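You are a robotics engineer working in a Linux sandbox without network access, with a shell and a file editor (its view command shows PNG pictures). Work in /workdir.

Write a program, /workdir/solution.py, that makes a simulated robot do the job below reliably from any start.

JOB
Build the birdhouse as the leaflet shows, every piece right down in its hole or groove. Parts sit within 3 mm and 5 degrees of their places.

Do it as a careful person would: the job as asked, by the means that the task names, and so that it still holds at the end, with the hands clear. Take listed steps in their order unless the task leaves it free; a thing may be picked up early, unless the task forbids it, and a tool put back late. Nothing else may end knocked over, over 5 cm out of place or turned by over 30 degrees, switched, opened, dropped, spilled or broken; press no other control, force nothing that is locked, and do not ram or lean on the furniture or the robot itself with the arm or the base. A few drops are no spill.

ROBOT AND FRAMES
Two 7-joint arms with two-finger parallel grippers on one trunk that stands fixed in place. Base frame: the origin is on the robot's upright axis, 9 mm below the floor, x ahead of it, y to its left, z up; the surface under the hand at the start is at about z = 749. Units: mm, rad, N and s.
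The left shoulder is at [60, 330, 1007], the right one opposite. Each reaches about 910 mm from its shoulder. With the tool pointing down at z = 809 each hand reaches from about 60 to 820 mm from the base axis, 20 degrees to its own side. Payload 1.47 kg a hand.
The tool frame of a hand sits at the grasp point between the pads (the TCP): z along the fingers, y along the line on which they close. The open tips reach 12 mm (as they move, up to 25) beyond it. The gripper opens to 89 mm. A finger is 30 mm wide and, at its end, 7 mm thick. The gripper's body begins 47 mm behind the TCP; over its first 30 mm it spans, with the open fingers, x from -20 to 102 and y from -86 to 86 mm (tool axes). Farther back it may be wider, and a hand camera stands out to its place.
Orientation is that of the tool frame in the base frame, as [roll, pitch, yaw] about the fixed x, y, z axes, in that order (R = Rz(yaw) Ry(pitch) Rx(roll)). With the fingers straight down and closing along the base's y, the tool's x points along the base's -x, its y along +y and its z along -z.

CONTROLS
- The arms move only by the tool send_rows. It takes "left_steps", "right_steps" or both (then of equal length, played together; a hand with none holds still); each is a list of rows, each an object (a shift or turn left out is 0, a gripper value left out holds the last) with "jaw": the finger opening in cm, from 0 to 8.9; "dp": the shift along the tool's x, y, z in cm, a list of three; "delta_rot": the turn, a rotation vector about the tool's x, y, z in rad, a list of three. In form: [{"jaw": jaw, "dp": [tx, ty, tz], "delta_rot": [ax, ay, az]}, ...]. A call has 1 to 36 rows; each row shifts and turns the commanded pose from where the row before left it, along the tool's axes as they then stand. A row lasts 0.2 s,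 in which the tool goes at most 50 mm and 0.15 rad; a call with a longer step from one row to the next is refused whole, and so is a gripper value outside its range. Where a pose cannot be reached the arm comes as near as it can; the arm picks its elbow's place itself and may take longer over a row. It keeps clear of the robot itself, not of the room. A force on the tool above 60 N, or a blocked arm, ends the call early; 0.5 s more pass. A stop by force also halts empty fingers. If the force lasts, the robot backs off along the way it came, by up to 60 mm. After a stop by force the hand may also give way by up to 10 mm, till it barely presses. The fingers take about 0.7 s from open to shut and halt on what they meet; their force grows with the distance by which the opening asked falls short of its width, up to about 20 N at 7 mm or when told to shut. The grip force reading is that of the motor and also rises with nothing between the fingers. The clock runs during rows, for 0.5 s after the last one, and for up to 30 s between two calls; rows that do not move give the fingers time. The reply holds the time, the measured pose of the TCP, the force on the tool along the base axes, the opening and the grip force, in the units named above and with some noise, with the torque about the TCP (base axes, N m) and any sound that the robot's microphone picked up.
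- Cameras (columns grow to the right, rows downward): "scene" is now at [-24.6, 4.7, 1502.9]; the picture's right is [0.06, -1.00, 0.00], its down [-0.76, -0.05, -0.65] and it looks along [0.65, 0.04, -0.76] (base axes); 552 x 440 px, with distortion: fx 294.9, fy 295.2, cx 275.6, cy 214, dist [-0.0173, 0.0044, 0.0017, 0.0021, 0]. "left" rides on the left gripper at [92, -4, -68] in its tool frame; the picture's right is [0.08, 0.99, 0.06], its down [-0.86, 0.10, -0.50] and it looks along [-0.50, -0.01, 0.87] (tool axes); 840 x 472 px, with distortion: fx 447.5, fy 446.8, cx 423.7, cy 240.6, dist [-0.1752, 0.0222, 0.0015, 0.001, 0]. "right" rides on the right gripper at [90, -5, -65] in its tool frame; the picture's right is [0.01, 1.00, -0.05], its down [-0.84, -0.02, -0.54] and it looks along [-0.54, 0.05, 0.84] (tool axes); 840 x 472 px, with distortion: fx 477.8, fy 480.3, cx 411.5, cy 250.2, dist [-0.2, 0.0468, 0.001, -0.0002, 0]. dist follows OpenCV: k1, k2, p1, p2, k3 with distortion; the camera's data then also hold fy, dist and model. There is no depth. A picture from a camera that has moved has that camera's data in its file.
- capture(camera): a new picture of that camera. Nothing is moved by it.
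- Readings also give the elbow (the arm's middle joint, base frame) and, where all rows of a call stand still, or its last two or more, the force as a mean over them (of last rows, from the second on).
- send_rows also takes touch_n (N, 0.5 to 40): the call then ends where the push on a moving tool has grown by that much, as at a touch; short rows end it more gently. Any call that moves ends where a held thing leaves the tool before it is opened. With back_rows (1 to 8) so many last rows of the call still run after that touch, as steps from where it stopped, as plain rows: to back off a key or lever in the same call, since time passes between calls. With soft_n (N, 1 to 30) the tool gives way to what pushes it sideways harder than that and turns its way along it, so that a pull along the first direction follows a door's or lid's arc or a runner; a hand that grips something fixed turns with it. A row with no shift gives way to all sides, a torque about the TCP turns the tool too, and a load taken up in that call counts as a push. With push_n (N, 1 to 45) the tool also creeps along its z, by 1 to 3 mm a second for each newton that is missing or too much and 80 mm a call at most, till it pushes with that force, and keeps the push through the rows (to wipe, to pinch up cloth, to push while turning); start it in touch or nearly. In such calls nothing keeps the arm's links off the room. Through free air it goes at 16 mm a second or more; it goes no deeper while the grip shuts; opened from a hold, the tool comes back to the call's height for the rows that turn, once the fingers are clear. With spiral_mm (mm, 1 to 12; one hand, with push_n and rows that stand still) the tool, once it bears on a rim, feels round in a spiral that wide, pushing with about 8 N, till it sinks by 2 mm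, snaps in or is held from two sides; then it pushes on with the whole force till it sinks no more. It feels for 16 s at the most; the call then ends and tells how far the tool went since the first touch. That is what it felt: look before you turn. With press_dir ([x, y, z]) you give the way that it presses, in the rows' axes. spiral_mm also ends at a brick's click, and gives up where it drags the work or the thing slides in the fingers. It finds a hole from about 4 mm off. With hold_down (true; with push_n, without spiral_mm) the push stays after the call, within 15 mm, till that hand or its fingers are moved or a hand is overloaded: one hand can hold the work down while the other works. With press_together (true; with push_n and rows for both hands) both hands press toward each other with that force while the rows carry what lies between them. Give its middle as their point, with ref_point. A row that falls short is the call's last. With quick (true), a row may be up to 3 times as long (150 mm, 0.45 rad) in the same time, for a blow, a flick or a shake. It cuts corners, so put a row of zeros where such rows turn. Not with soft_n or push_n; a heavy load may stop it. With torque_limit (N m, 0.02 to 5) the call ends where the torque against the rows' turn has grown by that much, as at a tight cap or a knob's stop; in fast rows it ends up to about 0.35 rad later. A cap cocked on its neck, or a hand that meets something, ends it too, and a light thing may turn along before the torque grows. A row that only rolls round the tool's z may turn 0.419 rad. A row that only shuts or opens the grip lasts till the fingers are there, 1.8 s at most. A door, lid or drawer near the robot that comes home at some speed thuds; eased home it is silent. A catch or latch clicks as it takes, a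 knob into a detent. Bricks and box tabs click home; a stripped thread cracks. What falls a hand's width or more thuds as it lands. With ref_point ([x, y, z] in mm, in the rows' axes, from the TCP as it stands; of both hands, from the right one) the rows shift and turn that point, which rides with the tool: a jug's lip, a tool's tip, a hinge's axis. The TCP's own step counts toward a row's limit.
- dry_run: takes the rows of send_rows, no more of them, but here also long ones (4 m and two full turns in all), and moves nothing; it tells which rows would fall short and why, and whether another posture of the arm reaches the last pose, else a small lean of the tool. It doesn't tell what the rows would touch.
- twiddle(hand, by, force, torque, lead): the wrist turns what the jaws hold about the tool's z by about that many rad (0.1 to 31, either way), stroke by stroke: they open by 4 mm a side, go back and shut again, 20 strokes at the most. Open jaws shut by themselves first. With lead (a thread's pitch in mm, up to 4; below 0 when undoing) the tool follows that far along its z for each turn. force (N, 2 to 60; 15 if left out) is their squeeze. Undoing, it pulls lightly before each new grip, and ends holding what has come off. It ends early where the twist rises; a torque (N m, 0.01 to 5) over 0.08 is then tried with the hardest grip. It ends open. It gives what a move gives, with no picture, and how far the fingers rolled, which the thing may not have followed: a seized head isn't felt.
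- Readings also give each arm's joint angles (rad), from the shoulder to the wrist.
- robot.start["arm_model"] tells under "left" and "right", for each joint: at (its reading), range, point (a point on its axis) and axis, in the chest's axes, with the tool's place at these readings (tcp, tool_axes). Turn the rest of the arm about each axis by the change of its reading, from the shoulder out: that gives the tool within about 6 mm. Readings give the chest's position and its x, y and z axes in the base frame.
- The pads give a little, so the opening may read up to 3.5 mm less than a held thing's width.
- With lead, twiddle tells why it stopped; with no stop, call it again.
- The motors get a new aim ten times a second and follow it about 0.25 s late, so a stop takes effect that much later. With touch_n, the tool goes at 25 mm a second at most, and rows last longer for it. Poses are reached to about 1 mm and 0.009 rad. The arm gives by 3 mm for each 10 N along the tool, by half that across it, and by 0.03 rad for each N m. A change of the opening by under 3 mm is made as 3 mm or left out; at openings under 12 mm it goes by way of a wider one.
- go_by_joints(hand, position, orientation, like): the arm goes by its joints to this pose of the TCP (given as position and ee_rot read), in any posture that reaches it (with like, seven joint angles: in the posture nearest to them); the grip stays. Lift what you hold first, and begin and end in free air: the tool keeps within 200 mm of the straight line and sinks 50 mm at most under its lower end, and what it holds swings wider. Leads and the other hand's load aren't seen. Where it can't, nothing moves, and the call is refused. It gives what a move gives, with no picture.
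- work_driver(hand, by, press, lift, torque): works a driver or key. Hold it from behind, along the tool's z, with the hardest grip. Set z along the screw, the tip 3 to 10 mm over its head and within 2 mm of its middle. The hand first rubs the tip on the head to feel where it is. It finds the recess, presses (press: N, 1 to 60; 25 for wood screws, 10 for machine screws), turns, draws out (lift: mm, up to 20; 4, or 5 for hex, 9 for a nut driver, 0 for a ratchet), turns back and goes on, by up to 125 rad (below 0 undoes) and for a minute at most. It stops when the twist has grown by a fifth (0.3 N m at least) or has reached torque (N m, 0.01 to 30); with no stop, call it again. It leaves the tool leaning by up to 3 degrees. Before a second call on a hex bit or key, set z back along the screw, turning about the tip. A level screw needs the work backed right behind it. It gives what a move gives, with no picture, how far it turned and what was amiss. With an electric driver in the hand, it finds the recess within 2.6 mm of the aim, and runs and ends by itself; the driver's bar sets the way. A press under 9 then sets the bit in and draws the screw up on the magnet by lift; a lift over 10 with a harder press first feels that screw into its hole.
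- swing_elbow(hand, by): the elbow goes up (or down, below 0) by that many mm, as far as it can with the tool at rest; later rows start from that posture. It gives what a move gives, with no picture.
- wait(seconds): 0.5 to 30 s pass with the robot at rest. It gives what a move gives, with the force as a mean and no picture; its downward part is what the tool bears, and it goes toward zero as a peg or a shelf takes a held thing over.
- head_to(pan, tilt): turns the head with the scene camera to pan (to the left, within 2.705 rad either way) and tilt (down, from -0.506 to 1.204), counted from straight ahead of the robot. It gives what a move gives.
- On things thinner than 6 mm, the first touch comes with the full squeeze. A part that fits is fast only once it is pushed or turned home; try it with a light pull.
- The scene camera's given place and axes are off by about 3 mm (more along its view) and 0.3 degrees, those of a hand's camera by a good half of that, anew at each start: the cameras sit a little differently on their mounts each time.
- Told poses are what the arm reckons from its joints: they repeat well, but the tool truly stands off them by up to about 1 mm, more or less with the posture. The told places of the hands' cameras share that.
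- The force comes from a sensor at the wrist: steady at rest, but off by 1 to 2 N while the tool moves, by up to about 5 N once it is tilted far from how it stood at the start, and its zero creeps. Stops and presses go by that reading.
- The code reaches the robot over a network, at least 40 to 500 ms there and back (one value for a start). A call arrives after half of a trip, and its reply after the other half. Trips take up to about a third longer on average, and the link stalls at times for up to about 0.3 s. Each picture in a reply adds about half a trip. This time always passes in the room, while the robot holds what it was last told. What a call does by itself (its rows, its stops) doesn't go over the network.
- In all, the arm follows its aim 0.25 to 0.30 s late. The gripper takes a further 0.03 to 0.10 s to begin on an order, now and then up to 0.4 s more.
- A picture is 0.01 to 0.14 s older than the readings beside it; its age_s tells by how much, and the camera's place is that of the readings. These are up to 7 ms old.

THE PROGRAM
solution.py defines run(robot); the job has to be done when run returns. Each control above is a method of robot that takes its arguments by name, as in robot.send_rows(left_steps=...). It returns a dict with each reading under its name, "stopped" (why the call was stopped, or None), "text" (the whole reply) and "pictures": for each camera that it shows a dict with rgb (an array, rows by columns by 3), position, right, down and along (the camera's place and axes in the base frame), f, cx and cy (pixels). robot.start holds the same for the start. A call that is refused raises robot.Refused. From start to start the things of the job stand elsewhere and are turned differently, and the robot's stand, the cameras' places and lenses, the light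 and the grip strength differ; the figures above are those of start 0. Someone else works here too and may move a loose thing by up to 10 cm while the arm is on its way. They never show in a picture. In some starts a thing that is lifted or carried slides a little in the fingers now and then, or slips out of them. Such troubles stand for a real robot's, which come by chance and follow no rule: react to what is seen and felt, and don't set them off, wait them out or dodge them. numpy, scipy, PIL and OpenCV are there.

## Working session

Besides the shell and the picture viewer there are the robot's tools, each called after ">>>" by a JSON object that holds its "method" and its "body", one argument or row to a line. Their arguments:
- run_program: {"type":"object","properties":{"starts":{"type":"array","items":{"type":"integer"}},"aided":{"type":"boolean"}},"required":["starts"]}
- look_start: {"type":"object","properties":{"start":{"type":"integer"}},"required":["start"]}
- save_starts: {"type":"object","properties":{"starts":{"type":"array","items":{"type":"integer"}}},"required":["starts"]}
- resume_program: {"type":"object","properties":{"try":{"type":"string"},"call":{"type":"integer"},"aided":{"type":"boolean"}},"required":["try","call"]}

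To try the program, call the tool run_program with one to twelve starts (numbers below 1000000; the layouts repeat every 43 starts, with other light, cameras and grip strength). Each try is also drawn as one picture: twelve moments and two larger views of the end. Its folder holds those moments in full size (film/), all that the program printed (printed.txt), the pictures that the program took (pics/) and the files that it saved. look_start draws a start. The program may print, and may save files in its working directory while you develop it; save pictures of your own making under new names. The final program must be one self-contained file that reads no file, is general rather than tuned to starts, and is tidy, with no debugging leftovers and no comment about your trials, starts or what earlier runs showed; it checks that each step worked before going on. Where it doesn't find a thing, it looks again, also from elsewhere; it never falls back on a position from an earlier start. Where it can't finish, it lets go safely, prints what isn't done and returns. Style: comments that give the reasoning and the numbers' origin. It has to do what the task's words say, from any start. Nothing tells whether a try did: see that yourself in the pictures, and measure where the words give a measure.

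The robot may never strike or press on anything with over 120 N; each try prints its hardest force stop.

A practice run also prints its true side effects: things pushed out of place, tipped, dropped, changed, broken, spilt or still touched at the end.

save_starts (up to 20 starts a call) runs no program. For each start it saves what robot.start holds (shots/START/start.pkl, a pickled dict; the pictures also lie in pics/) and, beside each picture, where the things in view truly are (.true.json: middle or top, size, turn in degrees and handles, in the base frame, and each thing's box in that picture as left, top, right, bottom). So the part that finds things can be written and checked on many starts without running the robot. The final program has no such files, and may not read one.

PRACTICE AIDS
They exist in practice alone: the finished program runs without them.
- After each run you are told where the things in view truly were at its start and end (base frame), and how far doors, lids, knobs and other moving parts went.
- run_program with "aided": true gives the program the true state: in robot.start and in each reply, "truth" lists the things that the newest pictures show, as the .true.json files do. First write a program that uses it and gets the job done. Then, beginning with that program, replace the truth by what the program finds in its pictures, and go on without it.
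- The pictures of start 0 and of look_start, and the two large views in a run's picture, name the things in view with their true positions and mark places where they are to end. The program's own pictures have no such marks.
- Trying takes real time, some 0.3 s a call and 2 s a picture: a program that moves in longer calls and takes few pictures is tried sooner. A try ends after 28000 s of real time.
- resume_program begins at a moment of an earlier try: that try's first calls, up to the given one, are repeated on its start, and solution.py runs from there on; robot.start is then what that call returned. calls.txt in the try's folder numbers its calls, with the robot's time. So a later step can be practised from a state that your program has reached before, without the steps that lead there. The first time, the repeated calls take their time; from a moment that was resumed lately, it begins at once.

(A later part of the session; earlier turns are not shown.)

```bash
cd /workdir/dev; cat src/60_plans.py src/70_rig.py
```

```text
# ----------------------------------------------------------------------------------------------
# Planning: what the arms reach, how to hold each piece, and the way there
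# ----------------------------------------------------------------------------------------------

SIDE = {"left": 1, "right": -1}
OTHER = {"left": "right", "right": "left"}
# From the arm's model: the lengths from shoulder to elbow and on to the wrist's centre, which
# lies 247 mm behind the TCP and 76 mm off the tool's axis.
UPPER_ARM, LOWER_ARM, WRIST_BACK, WRIST_OFF = 297.7, 351.1, 247, 76
ELBOW_OFF = 0.177  # the angle by which the elbow lies off the upper arm's axis
MOST_TWIST = 2.5  # beyond this roll of the hand, the arm takes up contorted postures
CRUISE = 165  # over the table: above anything that can be moved about (posts in their rack: 145)


def shoulder(hand):
    return np.array([60, 330 * SIDE[hand], 1007])


def wrist(hand, T):
    flange = T[:3, 3] - WRIST_BACK * T[:3, 2]
    to = shoulder(hand) - flange
    return flange + WRIST_OFF * unit(to - (to @ T[:3, 2]) * T[:3, 2])


def spare_reach(hand, T):
    return UPPER_ARM + LOWER_ARM - norm(wrist(hand, T) - shoulder(hand))


def within_reach(hand, T):
    """The pose, drawn level toward the shoulder as far as it must be."""
    for _ in range(4):
        inward = unit((shoulder(hand) - T[:3, 3]) * (1, 1, 0))
        T = shifted(T, max(0, 3 - spare_reach(hand, T)) * inward)
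    return T


def attitude(tilt, heading):
    """A tool that points down, its camera on the side of the heading, and is then tilted."""
    return rot(tilt) @ rot(heading * Z) @ np.diag([1.0, -1, -1])


def split_attitude(hand, T):
    """Tilt, heading and twist. The twist is 0 with the camera turned away from the shoulder, and
    the heading is counted so that the camera never swings through the shoulder's side."""
    tilt = turn_between(-Z, T[:3, 2])
    outward = azimuth(T[:3, 3] - WRIST_BACK * T[:3, 2] - shoulder(hand))
    twist = wrap(azimuth(rot(-tilt) @ T[:3, 0]) - outward)
    return tilt, outward + twist, twist


def strain(hand, T):
    """How awkward a pose is for the arm: near 0 if easy, infinite if out of its reach."""
    spare, twist = spare_reach(hand, T), abs(split_attitude(hand, T)[2])
    if not 2 < spare < 500 or twist > MOST_TWIST:
        return np.inf
    crossing = max(0, -SIDE[hand] * apply(T, -WRIST_BACK * Z)[1])  # into the other arm's room
    return (2 * np.exp(-spare / 15) + np.exp((spare - 480) / 30) + 0.6 * (twist / MOST_TWIST) ** 4
            + (crossing / 220) ** 2)


def arm_bodies(hand, T, opening):
    """The hand and the forearm, with the elbow taken to stand upward."""
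    centre = wrist(hand, T)
    back = shoulder(hand) - centre
    across = unit(np.cross(Z, back))
    along = rot(-corner_angle(LOWER_ARM, norm(back), UPPER_ARM) * across) @ unit(back)
    return [Thing("hand", T, shape=bulk_shape(round(opening))),
            Thing("arm", pose(centre, np.c_[np.cross(across, along), across, along]), 1, FOREARM)]


def cheapest(options, surcharge):
    """Yield options, given as (cost, option), by cost plus surcharge, which is slow to find."""
    heap = [(cost, i, False, option) for i, (cost, option) in enumerate(options) if cost < np.inf]
    heapq.heapify(heap)
    while heap:
        cost, i, final, option = heapq.heappop(heap)
        if cost == np.inf:
            return
        if final:
            yield cost, option
        else:
            heapq.heappush(heap, (cost + surcharge(option), i, True, option))


# How each piece can be held: the bearing of the line on which the fingers close, the width there,
# a cost, the points to hold it at and how far the fingertips may reach past them, the best first.
WALL_HOLDS = [(90, 6, 0, [(x, 0, 80) for x in (0, 14, -14, 24, -24)], (20, 8))]
HOLDS = {
    "post": [(0, 24, 0, [(0, 0, z) for z in (88, 76, 100, 60)], (20, 9, 2))],
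    "plain wall": WALL_HOLDS, "window wall": WALL_HOLDS, "door wall": WALL_HOLDS,
    "perch": [(0, 28, 0, [(0, 0, 50)], (17, 10, 3)), (0, 10, 3, [(0, 0, 20)], (8, 2))],
    "fence": [(90, 8, 0, [(x, 0, 38) for x in (0, 16, -16, 24, -24)], (14, 8, 3)),
              (0, 60, 0.6, [(0, y, 38) for y in (0, 6, -6, 10, -10)], (16, 8, 1, -6))],
    "ceiling": [(0, 30, 0, [(0, 0, 23)], (10, 5))],
    "roof": [(0, 22, 0, [(0, y, 78) for y in (0, 20, -20)], (10, 5))],
    "chimney": [(0, 26, 0, [(0, 0, 43)], (17, 9, 2)), (0, 22, 3, [(0, 0, 22)], (8, 1))],
}
# Leans of the tool against the piece, about the closing line; those over 1 are for fallen pieces.
LEANS = [0] + [side * lean for lean in (0.15, 0.3, 0.5, 0.65, 0.8, 1.05, 1.3, 1.57, 1.9, 2.3)
               for side in (1, -1)]
HOVER = 16  # a piece is brought so far above where it goes in, which clears the posts' 8 mm pegs
OPEN_TO_TAKE, OPEN_TO_LEAVE = 14, 7  # the jaws' opening beyond the piece's width
SLOT_PLAY = 0.07  # rad: a wall has 1 mm of play in its 14 mm deep slot

Plan = namedtuple("Plan", "cost grip source target")
NO_PLAN = Plan(np.inf, None, None, None)


class Grip:
    """T is the tool's pose in the piece's frame. Grips of one style differ only by a shift."""

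    def __init__(self, hand, T, width, style):
        self.hand, self.T, self.width, self.style = hand, T, width, style

    def at(self, T):
        return Grip(self.hand, T, self.width, self.style)

    def bodies(self, T, play):
        """The arm, with the piece at T and the jaws play wider than it."""
        return arm_bodies(self.hand, T @ self.T, self.width + play)


@lru_cache(None)
def grips(kind, scale):
    """Each way to hold a piece by which the pads alone touch it: (cost, grip)."""
    piece, found = Thing(kind, pose(), scale), []
    for bearing, width, extra, points, pasts in HOLDS[kind]:
        width = width * scale
        for point, past, lean in itertools.product(np.array(points), pasts, LEANS):
            R = attitude(0 * Z, np.radians(bearing + 90)) @ rot(lean * Y)
            T = pose(scale * point + (past - finger_reach(width)) * R[:, 2], R)
            # A fingertip is as wide as the door's hole, and would wedge in the middle of it.
            if kind == "door wall" and norm(point + past / scale * R[:, 2] - DOOR_HOLE * Z) < 13:
                continue
            if Thing("hand", T, shape=bulk_shape(round(width + 4))).gap(piece, 2) > 1.2:
                cost = extra + norm(point - points[0]) / 25 + (pasts[0] - past) / 10
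                found += [(cost + 1.5 * min(abs(lean), 1.05),
                           Grip(hand, T, width, (hand, width, lean))) for hand in SIDE]
    return found


def crowding(scene, bodies, things, least, enough):
    """A cost for coming near things or the room's walls; infinite nearer than least."""
    room = scene.clearance(bodies, things, enough)
    if room < least:
        return np.inf
    return 3 * (least / room - least / enough) + max(0, scene.overhang(bodies[0])) / 10


class Stand:
    """A pose in which a piece is taken or left. It moves with its base; sink is how far the piece
    is down in its hole there, and play how much wider than it the jaws are opened."""

    def __init__(self, piece, base, T, sink, play, cost):
        self.piece, self.base, self.seat = piece, base, inv(base.T) @ T
        self.sink, self.play, self.cost = sink, play, cost
        self.top = piece.at(T).corners[:, 2].max()

    @property
    def T(self):
        return self.base.T @ self.seat


class Station:
    """A choice of stands."""

    def __init__(self, scene, stands):
        self.scene, self.stands, self.known = scene, stands, {}

    def best(self, grip):
        """The stand that suits the grip best: (cost, stand)."""
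        def awkwardness(stand):
            tool = stand.T @ grip.T
            if tool[2, 2] > -0.4:
                return np.inf
            # The way must be upright till the piece is out of its hole, or the fingers over it.
            tips = apply(tool, finger_reach(grip.width) * Z)[2]
            lift = max(stand.sink + HOVER, stand.top + 3 - tips)
            return stand.cost + strain(grip.hand, shifted(tool, lift * Z))

        def closeness(stand):
            bodies = grip.bodies(stand.T, stand.play)
            bodies.append(bodies[0].at(shifted(bodies[0].T, 15 * Z)))
            return crowding(self.scene, bodies, self.scene.besides([stand.piece]), 1.8, 25)

        if grip not in self.known:
            options = [(awkwardness(stand), stand) for stand in self.stands]
            self.known[grip] = next(cheapest(options, closeness), (np.inf, None))
        return self.known[grip]


def taking(scene, pieces, parked=None):
    """The station for taking one of the pieces from where it is, or from a stand."""
    stands = []
    for piece in pieces:
        base = piece.at(parked.T) if parked else piece
        sink = parked.sink if parked else HOLE_DEPTH * (piece in scene.base)
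        ways = [(0, OPEN_TO_TAKE, 0), (0, OPEN_TO_LEAVE, 1.5)]
        if piece.kind in WALLS:  # tipped in its slot by the closing jaws, it is 25 mm nearer
            ways += [(k * SLOT_PLAY, OPEN_TO_TAKE + 200 * abs(k) * SLOT_PLAY, 2 * k * k)
                     for k in (1, -1, 1.5, -1.5)]
        spin = azimuth(base.T[2, :2]) if piece.kind == "perch" else 0  # gives a level diameter
        stands += [Stand(piece, base, T @ pose(R=rot(tip * X)), sink, play, cost)
                   for T in likenesses(piece, base.T @ level(0, 0, 0, spin))
                   for tip, play, cost in ways]
    return Station(scene, stands)


def leaving(scene, piece, base, T, sink, cost=0.0):
    """The station for leaving the piece on a base, at the pose T or one like it."""
    return Station(scene, [Stand(piece, base, like, sink, OPEN_TO_LEAVE, cost)
                           for like in likenesses(piece, T)])


def parkings(scene, piece):
    """The stations at which the piece can be set aside: in its rack, or on the table."""
    stations = [leaving(scene, piece, rack, T, HOLE_DEPTH) for rack, T in scene.free_seats(piece)]
    if piece.kind in WALLS:  # it might fall flat, and is too wide for the jaws then
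        return stations
    grid = scene.grid(scene.z + 5, 20).reshape(-1, 3)
    room = np.min([scene.inland(grid)] + [t.distance(grid) for t in scene.besides([piece])], 0)
    far = np.max([norm((grid - shoulder(hand))[:, :2]) for hand in SIDE], 0)
    costs = 30 / np.maximum(room - piece.radius, 1) + far / 500
    rests = scene.rests(piece)
    lying = min(rests, key=lambda T: piece.at(T).middle[2])
    rests = rests[:1] + [lying] * int(tilt_of(piece.T) > 0.3 and tilt_of(lying) > 1)
    for _ in range(4):
        spot, cost = grid[costs.argmin()], costs.min()
        costs[norm(grid - spot) < 100] = np.inf
        for rest in rests * int(cost < 6):
            centred = shifted(rest, -piece.at(rest).middle * (1, 1, 0))
            stations += [leaving(scene, piece, scene.table, level(*spot[:2], 0, yaw) @ centred, 0,
                                 cost) for yaw in yaws(piece, rest)]
    return stations


def direct(source, target, failures):
    """The best plan from one station to another; failures counts the failed tries by style."""
    def surcharge(grip):
        first, second = sorted((target, source), key=lambda station: grip not in station.known)
        cost = first.best(grip)[0]
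        return cost + second.best(grip)[0] if cost < np.inf else cost

    piece = source.stands[0].piece
    options = [(cost + 1.5 * failures[grip.style], grip)
               for cost, grip in grips(piece.kind, piece.scale)]
    for cost, grip in cheapest(options, surcharge):
        return Plan(cost, grip, source.best(grip)[1], target.best(grip)[1])
    return NO_PLAN


def detour(source, target, failures):
    """The best plan to set a piece aside, so that another grip or the other hand can go on."""
    piece = source.stands[0].piece
    for _, grip in grips(piece.kind, piece.scale):  # known beforehand, these rule most grips out
        source.best(grip), target.best(grip)
    stations = parkings(source.scene, piece)
    upright = [station for station in stations if tilt_of(station.stands[0].T) < 0.1]

    def onward(plan):
        parked = taking(target.scene, [plan.source.piece], plan.target)
        cost = direct(parked, target, failures).cost
        if cost == np.inf and min(tilt_of(plan.source.T), tilt_of(plan.target.T)) > 1:
            cost = 10 + min(direct(parked, station, failures).cost for station in upright[::3])
        return cost

    firsts = sorted((direct(source, station, failures) for station in stations),
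                    key=lambda plan: plan.cost)
    totals = (plan._replace(cost=plan.cost + onward(plan)) for plan in firsts if plan.grip)
    return min(itertools.islice((plan for plan in totals if plan.cost < np.inf), 14),
               key=lambda plan: plan.cost, default=NO_PLAN)


def route(scene, hand, start, end, bodies_at, things):
    """The way up, across and down that is as low and direct as leaves 30 mm of room.

    Returns how much room it lacks, the poses up and across, and those down."""
    (tilt0, heading0, _), (tilt1, heading1, _) = (split_attitude(hand, T) for T in (start, end))
    a, b = start[:3, 3], end[:3, 3]
    hang = max(T[2, 3] - body.corners[:, 2].min() for T in (start, end) for body in bodies_at(T))
    room_a, room_b = (scene.clearance(bodies_at(T), things, 30) for T in (start, end))
    count = int(max(norm((b - a)[:2]) / 40,
                    (abs(heading1 - heading0) + norm(tilt1 - tilt0)) / 0.135)) + 1
    best = (np.inf,)
    for rise, bow in sorted(itertools.product((0, 30, 70, 120, 180), (0, 80, 180)), key=sum):
        z = max(a[2], b[2], scene.z + CRUISE + hang) + rise
        way = [shifted(start, h * Z) for h in np.arange(40, z - a[2], 40)]
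        for u in np.linspace(0, 1, count + 1):
            p = np.r_[(a + u * (b - a))[:2], z] - bow * np.sin(np.pi * u) * X
            way.append(pose(p, attitude(tilt0 + u * (tilt1 - tilt0),
                                        heading0 + u * (heading1 - heading0))))
        aloft = len(way)
        way += [shifted(end, h * Z) for h in np.arange(0, z - b[2] - 0.1, 40)[::-1]]
        way = [within_reach(hand, T) for T in way]
        lack = 0
        for T in way:  # near its ends the way can't have more room than they have
            wanted = min(30, 0.6 * room_a + 0.1 * norm((T[:3, 3] - a)[:2]),
                         0.6 * room_b + 0.1 * norm((T[:3, 3] - b)[:2]))
            lack = max(lack, wanted - scene.clearance(bodies_at(T), things, wanted))
            if lack >= best[0]:
                break
        else:
            best = (lack, way[:aloft], way[aloft:])
        if lack < 0.5:
            break
    return best


def vantages(scene, hand, now, lens, point, things, liking):
    """Tool poses from which the hand's camera (lens, in the tool frame) sees a point, the best
    first. liking gives a cost for each pose of the camera; the pose now is also considered."""
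    tools = [now] if unit(apply(inv(now @ lens), point))[2] > 0.96 else []
    for bearing, steep, far, roll in itertools.product(
            np.arange(20) * np.pi / 10, (0.5, 0.7, 0.95, 1.25), (290, 350, 420, 500), range(4)):
        R = rot(bearing * Z) @ rot((np.pi / 2 + steep) * Y) @ rot(roll * np.pi / 2 * Z)
        tools.append(pose(point - far * R[:, 2], R) @ inv(lens))
    options = []
    for T in tools:
        if T[2, 2] < -0.5 and spare_reach(hand, T) > 25:
            far = norm((T @ lens)[:3, 3] - point)
            effort = norm(T[:3, 3] - now[:3, 3]) / 800 + 0.3 * (T is not now)
            options.append((strain(hand, T) + 2 * (1 + T[2, 2]) + far / 150 + effort, T))

    def surcharge(T):
        bodies = arm_bodies(hand, T, 89)
        if min(body.corners[:, 2].min() for body in bodies) < scene.z + CRUISE - 10:
            return np.inf
        arms = [t for t in things if t.kind in ("hand", "arm")]
        cost = crowding(scene, bodies, arms, 45, 90)
        if cost < np.inf:
            cost += crowding(scene, bodies, [t for t in things if t not in arms], 25, 40)
        return cost + liking(T @ lens) if cost < np.inf else cost

    return cheapest(options, surcharge)


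# ----------------------------------------------------------------------------------------------
# The robot's controls
# ----------------------------------------------------------------------------------------------


def rows_through(start, poses, step, turn=0.14):
    """Rows that lead from start through the poses, none longer than step (mm) or turn."""
    rows = []
    for T in poses:
        D = inv(start) @ T
        count = int(max(norm(D[:3, 3]) / step, norm(rotvec(D)) / turn)) + 1
        each = rotvec(D) / count
        rows += [{"dp": (rot(-k * each) @ D[:3, 3] / count / 10).tolist(),
                  "delta_rot": each.tolist()} for k in range(count)]
        start = T
    return rows


class Rig:
    def __init__(self, robot):
        self.robot, self.reading = robot, robot.start
        self.mounts = {camera: pose() for camera in ("scene", *SIDE)}  # corrections, once measured
        self.lenses = {}  # each hand's camera in its tool frame

    def tool(self, hand):
        return pose(self.reading[hand + "_position"],
                    Rotation.from_euler("xyz", self.reading[hand + "_ee_rot"]).as_matrix())

    def opening(self, hand):
        return float(np.clip(self.reading[hand + "_opening"], 0, 89))

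    def bodies(self, hand):
        return arm_bodies(hand, self.tool(hand), self.opening(hand))

    def look(self, camera):
        picture = self.robot.capture(camera=camera)["pictures"][camera]
        screens = [body for hand in SIDE if hand != camera for body in self.bodies(hand)]
        if camera == "scene":
            return View(picture, camera, self.mounts[camera], None, screens)
        tool = self.tool(camera)
        screens.append(Thing("hand", tool, shape=hand_shape(round(self.opening(camera)))))
        view = View(picture, camera, self.mounts[camera], tool, screens)
        self.lenses[camera] = inv(tool) @ view.T
        return view

    def send(self, hand, rows, **options):
        """Play the rows, and one to settle; returns why they were stopped, or None."""
        rows = rows + [{}]
        for i in range(0, len(rows), 36):
            self.reading = self.robot.send_rows(**{hand + "_steps": rows[i:i + 36]}, **options)
            if self.reading["stopped"]:
                break
        return self.reading["stopped"]

    def move(self, hand, poses, step, **options):
        return self.send(hand, rows_through(self.tool(hand), poses, step), **options)

    def jaws(self, hand, opening):
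        if abs(opening - self.opening(hand)) > 1:
            self.send(hand, [{"jaw": min(opening, 89) / 10}])

    def borne(self, hand):
        """The upward force on the tool."""
        return self.reading[hand + "_contact_force"][2]

    def feel(self, hand, force):
        """Feel for the hole with what the hand holds, and push it down once it is found."""
        down = self.tool(hand)[:3, :3].T @ -Z
        self.send(hand, [{}, {}], push_n=force, spiral_mm=6, press_dir=down.tolist())

    def reaches(self, hand, poses):
        """Whether the arm could go through these poses."""
        rows = rows_through(self.tool(hand), poses[::-(len(poses) // 34 + 1)][::-1], 2000, 4)
        try:
            text = self.robot.dry_run(**{hand + "_steps": rows})["text"]
        except self.robot.Refused:  # too long to be tried: the planner's own model has to do
            return True
        if "fall short" in text: debug("dry", text[:400])
        return "fall short" not in text

    def go_by_joints(self, hand, T, outer):
        """Go to a pose with the elbow straight up, and the last four joints near outer."""
        to = wrist(hand, T) - shoulder(hand)
        spread = corner_angle(UPPER_ARM, norm(to), LOWER_ARM)
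        pitch = np.arccos(unit(to)[2]) - spread - ELBOW_OFF
        self.reading = self.robot.go_by_joints(
            hand=hand, position=T[:3, 3].tolist(),
            orientation=Rotation.from_matrix(T[:3, :3]).as_euler("xyz").tolist(),
            like=[float(q) for q in (-SIDE[hand] * azimuth(to), pitch, 0, *outer)])

    def unwind(self, hand):
        """In rows, joints 1 and 3 wind up against each other till one is at its end: undo that."""
        joints = self.reading[hand + "_joint angles"]
        if abs(joints[2]) > 0.35:
            with contextlib.suppress(self.robot.Refused):
                self.go_by_joints(hand, self.tool(hand), joints[3:])
            if abs(joints[2]) > 0.8 or abs(self.reading[hand + "_joint angles"][2]) > 0.2: debug("   unwound", np.array(joints), np.array(self.reading[hand + "_joint angles"]))


def in_steps(tool, now, wanted):
    """The pose of the tool that brings its load from now nearest to wanted.

    The arm moves in whole steps of 1 mm and half a degree about the base axes. A step of tilt
    shifts the load's foot by less than 1 mm, so the best mix of the two is taken."""
    step, tcp = np.radians(0.5), tool[:3, 3]
    turn = rotvec(wanted @ inv(now))
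    choices = []
    for up in itertools.product((0, 1), repeat=3):
        made = (np.floor(turn / step) + up) * step
        shift = wanted[:3, 3] - tcp - rot(made) @ (now[:3, 3] - tcp)
        miss = np.r_[(shift - shift.round())[:2], (made - turn) * (45, 45, 60)]
        choices.append((norm(miss), pose(tcp + shift.round(), rot(made) @ tool[:3, :3])))
    return min(choices, key=lambda choice: choice[0])[1]


def home(hand):
    return pose((340, 410 * SIDE[hand], 1100), attitude(0 * Z, 0))
```

```bash
cd /workdir/dev; sed -n 1,290p src/80_job.py
```

```text
# ----------------------------------------------------------------------------------------------
# The job
# ----------------------------------------------------------------------------------------------

POST_TOP = FLOOR_TOP + 100
# The leaflet's steps 2 to 9 (step 1 is the floor itself). For each piece: how far it goes down
# from where it first meets the house, and each place of its foot on the floor (x, y, z, turn).
STEPS = {
    "post": (13, [(*at, FLOOR_TOP - 13, 0) for at in POST_HOLES]),
    "plain wall": (100, [(0, HOUSE_Y + POST_AT, FLOOR_TOP, 0)]),
    "window wall": (100, [(x, HOUSE_Y, FLOOR_TOP, np.pi / 2) for x in (POST_AT, -POST_AT)]),
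    "door wall": (100, [(0, HOUSE_Y - POST_AT, FLOOR_TOP, 0)]),
    "perch": (HOLE_DEPTH, [(*PERCH_HOLE, FLOOR_TOP - HOLE_DEPTH, 0)]),
    "fence": (HOLE_DEPTH, [(*at, FLOOR_TOP - HOLE_DEPTH, 0) for at in FENCE_SLOTS]),
    "ceiling": (8, [(0, HOUSE_Y, POST_TOP, 0)]),
    "roof": (24, [(0, HOUSE_Y, POST_TOP + 9, 0)]),
    "chimney": (12, [(0, HOUSE_Y, POST_TOP + 9 + 88 - 12, 0)]),
}

# Places of the TCP (x, y to its own side, z, lean forward) whose views cover what the arms reach.
SURVEYS = [[(360, 330, 1150, 0.52), (630, 330, 1130, 0.6), (590, 100, 1130, 0.6),
            (390, 100, 1150, 0.55)],
           [(300, 200, 1080, 0.3), (450, 400, 1060, 0.45), (720, 280, 1080, 0.5),
            (520, 60, 1050, 0.4)]]
TOUCH = 6  # N: well above the 2 N that the sensor is off while the tool moves
PUSH = 12  # N: enough for a chamfer to bend the arm by half a millimetre, and half the pads' hold
DOWN = 3.5  # mm: a piece measured lower than this is in; on a rim it is at least 7 mm too high
AWKWARD = 7  # from this cost on, two easy moves may be better than the direct one
CLEARLY = 0.04  # more support than fits of one and the same pose differ by
ROUNDS = 12  # so many moves and tries for each piece


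def likeliest(piece, poses, views, others, freedom, expected):
    """Fit the piece from each pose: (support, pose) of the best. Where little of it is in sight,
    the support tends to that of a right pose if these are expected, else to that of a wrong one."""
    results = [(0.0, piece.T)]
    for T in poses:
        copy = piece.at(T)
        fit([copy], views, others, [freedom(copy)] + [Rounding(copy, v) for v in views], 10, 6)
        share, amount = edge_support([copy], views, others)
        results.append((np.average([share, PLAIN if expected else 0.25], weights=[amount, 20]),
                        copy.T))
    return max(results, key=lambda result: result[0])


class Builder:
    def __init__(self, robot):
        self.robot, self.rig, self.scene = robot, Rig(robot), Scene()
        self.load = None  # the piece that is in a hand
        self.taken = self.grip = None  # the grip on it, as it was taken and as last seen
        self.seats = {}  # for each piece that is built in, its place in the floor's frame
        self.failures = Counter()  # the failed tries with each style of grip, in this step

    # Moving

    def loaded(self, hand):
        return self.load is not None and self.grip.hand == hand

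    def mind_load(self):
        if self.load:
            piece, hand = self.load, self.grip.hand
            piece.T = self.rig.tool(hand) @ inv(self.grip.T)
            if self.rig.opening(hand) < 2:
                self.load = None
                raise Lost(piece, "slipped out of the fingers")

    def move(self, hand, poses, step=45, **options):
        stopped = self.rig.move(hand, poses, step, **options)
        if stopped and "as was asked" not in stopped: debug("   stopped", stopped)
        self.mind_load()
        return stopped

    def obstacles(self, hand):
        return self.scene.besides([self.load] * self.loaded(hand)) + self.rig.bodies(OTHER[hand])

    def route(self, hand, end):
        def bodies_at(T):
            load = [self.load.at(T @ inv(self.grip.T))] if self.loaded(hand) else []
            return arm_bodies(hand, T, self.rig.opening(hand)) + load

        return route(self.scene, hand, self.rig.tool(hand), end, bodies_at, self.obstacles(hand))

    def cross(self, hand, poses):
        """Go through poses in free air."""
        stopped = self.move(hand, poses)
        off = inv(poses[-1]) @ self.rig.tool(hand)
        if norm(off[:3, 3]) > 4 or norm(rotvec(off)) > 0.04: debug("   travel off", hand, off[:3, 3], rotvec(off), poses[-1][:3, 3], self.rig.reading[hand + "_joint angles"])
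        self.rig.unwind(hand)
        self.mind_load()
        if stopped or norm(off[:3, 3]) > 15 or norm(rotvec(off)) > 0.15:
            raise Trouble(f"the {hand} arm didn't get where it was sent")

    def descend(self, hand, poses):
        """Go down through the poses by feel; back up and False if something is in the way."""
        start = self.rig.tool(hand)
        if not self.rig.reaches(hand, poses):
            raise Trouble(f"the {hand} arm doesn't reach so far")
        if not self.move(hand, poses, 10, touch_n=TOUCH):
            return True
        debug("   TOUCHED at", self.rig.tool(hand)[:3, 3], "for", poses[-1][:3, 3])
        passed = [T for T in poses if T[2, 3] > self.rig.tool(hand)[2, 3]]
        self.move(hand, passed[::-1] + [start], 15)
        return False

    def travel(self, hand, end):
        """Go up, across and down to a pose; False if something was felt on the way down."""
        lack, across, down = self.route(hand, end)
        if lack > 0.5: debug("   route lacks", lack)
        if lack > 15 and not self.loaded(OTHER[hand]):
            _, aside, rest = self.route(OTHER[hand], home(OTHER[hand]))
            self.cross(OTHER[hand], aside + rest)
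            _, across, down = self.route(hand, end)
        self.cross(hand, across)
        return not down or self.descend(hand, down)

    # Looking

    def sweep(self, places):
        views = []
        for hand in SIDE:
            if not self.loaded(hand):
                for x, y, z, lean in places:
                    self.cross(hand, [pose((x, y * SIDE[hand], z), attitude(-lean * Y, 0))])
                    views.append(self.rig.look(hand))
                self.cross(hand, [home(hand)])
        return views + [self.rig.look("scene")]

    def watch_from(self, hand, point, liking, keep_free=()):
        """Bring the hand to a good vantage on the point; tells whether there was one."""
        now, things = self.rig.tool(hand), self.obstacles(hand) + list(keep_free)
        found = vantages(self.scene, hand, now, self.rig.lenses[hand], point, things, liking)
        for _, T in itertools.islice(found, 10):
            if T is not now:
                lack, across, down = self.route(hand, T)
                if lack > 10 or not self.rig.reaches(hand, across + down):
                    debug("   vantage refused", lack)
                    continue
                self.cross(hand, across)
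                self.move(hand, down)
            self.rig.jaws(hand, 89)
            return True
        return False

    def views_round(self, hand, point, count, earlier=()):
        """Views of a point, each turned as far as may be from the others; the hand ends at home."""
        views = []

        def alike(camera):
            turns = [norm(rotvec(inv(v.T) @ camera)) + norm(v.T[:3, 2] - camera[:3, 2])
                     for v in (*earlier, *views)]
            return 1.5 * (np.pi + 2 - min(turns, default=0))

        while len(views) < count and self.watch_from(hand, point, alike):
            views.append(self.rig.look(hand))
        self.travel(hand, home(hand))
        return views

    def survey(self):
        rig, scene = self.rig, self.scene
        for hand in SIDE:
            rig.go_by_joints(hand, home(hand), (2.2, 0, 1.55, 0))
        rig.reading = self.robot.head_to(pan=0, tilt=0.9)
        views = self.sweep(SURVEYS[0])
        scene.find_table(views)
        if scene.find_missing(views, (PLAIN + SURE) / 2):
            rig.mounts = settle_mounts(views)
            views += self.sweep(SURVEYS[1])
            for kind in scene.find_missing(views, SURE):
                raise Stuck(f"the {kind} isn't to be seen")
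        rig.mounts = settle_mounts(views)
        # Views with the cameras turned other ways tell their errors from the things' places.
        for hand in SIDE:
            views += self.views_round(hand, scene.one("floor").middle + 80 * SIDE[hand] * Y, 3,
                                      [v for v in views if v.camera == hand])
        for _ in range(3):
            scene.calibrate(views)
            rig.mounts = settle_mounts(views)
        for kind in ("perch", "chimney"):  # these may be in their rack, or anywhere else
            goal = scene.one("floor").seat(*STEPS[kind][1][0])
            piece = Thing(kind, goal, scene.scale)
            self.find(piece, goal, views)
            scene.things.append(piece)
        snap("survey", scene, views)

    def post_observer(self, grip, target, source=None):
        """The working hand's camera can't tell well how the piece sits between the pads, so the
        other hand watches from the side, along the line on which the fingers close."""
        piece, goal, hand = target.piece, target.T, OTHER[grip.hand]
        heights = (0, target.sink + HOVER, target.sink + HOVER + 60)
        needed = [body for T in (shifted(goal, up * Z) for up in heights)
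                  for body in grip.bodies(T, OPEN_TO_TAKE) + [piece.at(T)]]
        if source:
            needed += grip.bodies(source.T, 0) + grip.bodies(shifted(source.T, 120 * Z), 0)
        screens = self.scene.besides([piece])
        marks = piece.at(shifted(goal, target.sink * Z)).world(piece.shape.surface_samples(60)[0])
        marks = marks[marks[:, 2] <= np.median(marks[:, 2])]

        def liking(camera):
            sideways = abs(camera[:3, 2] @ (goal @ grip.T)[:3, 1])
            return 2.5 * (1 - sideways) ** 2 + 4 * hidden(camera[:3, 3], marks, screens).mean()

        if not self.watch_from(hand, piece.at(goal).middle + 0.4 * target.sink * Z, liking, needed):
            debug("   no vantage")
            self.travel(hand, home(hand))

    def find(self, thing, goal, views=None):
        """Look for a thing in the views, or round where it was last; then on all the table; and
        each time more closely where it seems to be."""
        debug("   FIND", thing.kind, thing.middle)
        spot = thing.middle
        for closely in (views is None, True, False, True):
            spot = np.r_[spot[:2], self.scene.z + 40]
            if views is None:
                views = []
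                for hand in SIDE:
                    self.travel(hand, home(hand))
                for hand in SIDE:
                    if closely and not self.loaded(hand):
                        views += self.views_round(hand, spot, 3 if self.load else 2, views)
                views += [self.rig.look("scene")] if closely else self.sweep(sum(SURVEYS, []))
            found, spot = self.scene.locate(thing, views, (spot, 220) if closely else None, goal)
            if found:
                return
            views = None
        raise Stuck(f"the {thing.kind} isn't to be seen")

    def carriers(self, stand):
        """The built-in pieces that a piece touches at the stand, and where in the floor's frame."""
        rim = stand.piece.at(stand.seat).world(stand.piece.shape.edge_samples()[0])
        near = {t: rim[t.at(seat).distance(rim) < 2] for t, seat in self.seats.items()
                if self.scene.base[t] is stand.base}
        return {t: points for t, points in near.items() if len(points)}

    def aim(self, stand):
        """The stand's pose, as the pieces that carry it have shifted in their 0.5 mm of play."""
        carriers = self.carriers(stand)
        if not carriers:
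            return stand.T
        drawn = apply(stand.base.T, np.vstack(list(carriers.values())))
        seen = np.vstack([apply(t.T @ inv(self.seats[t]), p) for t, p in carriers.items()])
        return level_move(drawn, seen) @ stand.T

    def seen_in_fingers(self, views, lowest):
        """The load's pose: as it was taken, unless the views clearly show that it has slid."""
        piece, tool, others = self.load, views[0].tool, self.scene.besides([self.load])

        def best(poses, expected):
            # Flat pads leave it free only to shift in their plane and to swing about their normal.
            shift, swing = (0.8, 0.02) if expected else (2, 0.05)
            spread = (shift, 0.5, shift, 0.008, swing, 0.01)
            poses = [T for T in poses if piece.at(T).corners[:, 2].min() > lowest - 7]
            return likeliest(piece, poses, views, others, lambda t: Freedom([t], tool, spread),
                             expected)

        def slid(downs, swings):
            return [shifted(tool @ pose(R=rot(swing * Y)) @ inv(self.taken.T), -down * Z)
                    for down in downs for swing in swings]

        as_taken = tool @ inv(self.taken.T)
        kept = best([as_taken] + [piece.T] * int(apart(piece, as_taken) > 4), True)
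        moved = best(slid(range(-14, 48, 4), [0]), False)
        if max(kept[0], moved[0]) < 0.5:
            swings = (0.12, -0.12, 0.25, -0.25, 0.4, -0.4)
            moved = best(slid(range(0, 32, 6), swings) + [moved[1]], False)
        debug("   in fingers", kept[0], moved[0], "SLID" * int(moved[0] > kept[0] + CLEARLY))
        return moved[1] if moved[0] > kept[0] + CLEARLY else kept[1]

    def measure(self, stand):
        """See how the load sits in the fingers, and where the things are that it goes on."""
        scene, piece, hand = self.scene, self.load, self.grip.hand
        views = [self.rig.look(hand), self.rig.look(OTHER[hand])]
        if stand.base is not scene.table:
            group = scene.group(stand.base)
            before = carried(group, group[0].T)
            # All is reckoned against the working hand, so the other has the errors of both.
            freedoms = [Freedom(views[1:], views[1].tool, (0.8, 0.8, 0.8, 0.0015, 0.0015, 0.0015)),
                        on_table(group, 2, 0.015, 1)]
            fit(group, views, scene.things, freedoms, 12, 6)
            freedoms += [on_table([t], 0.4, 0.4 / t.shape.high[0]) for t in self.carriers(stand)]
            fit(group, views, scene.things, freedoms, 5)
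            share = edge_support(group, views, scene.things)[0]
            debug("   base", share, group[0].middle - before[0].middle)
            if share < SURE:
                snap("lost", scene, views)
                adopt(group, before)
                raise Lost(stand.base, "isn't where it was")
        piece.T = self.seen_in_fingers(views, piece.at(stand.T).corners[:, 2].min())
        self.grip = self.grip.at(inv(piece.T) @ views[0].tool)
        debug("   measure slid", apply(piece.T, self.taken.T[:3, 3]) - views[0].tool[:3, 3], np.degrees(rotvec(piece.T @ self.taken.T @ inv(views[0].tool))), "err", piece.T[:3, 3] - self.aim(stand)[:3, 3], np.degrees(rotvec(piece.T @ inv(self.aim(stand)))))
        snap("measure", scene, views)
```

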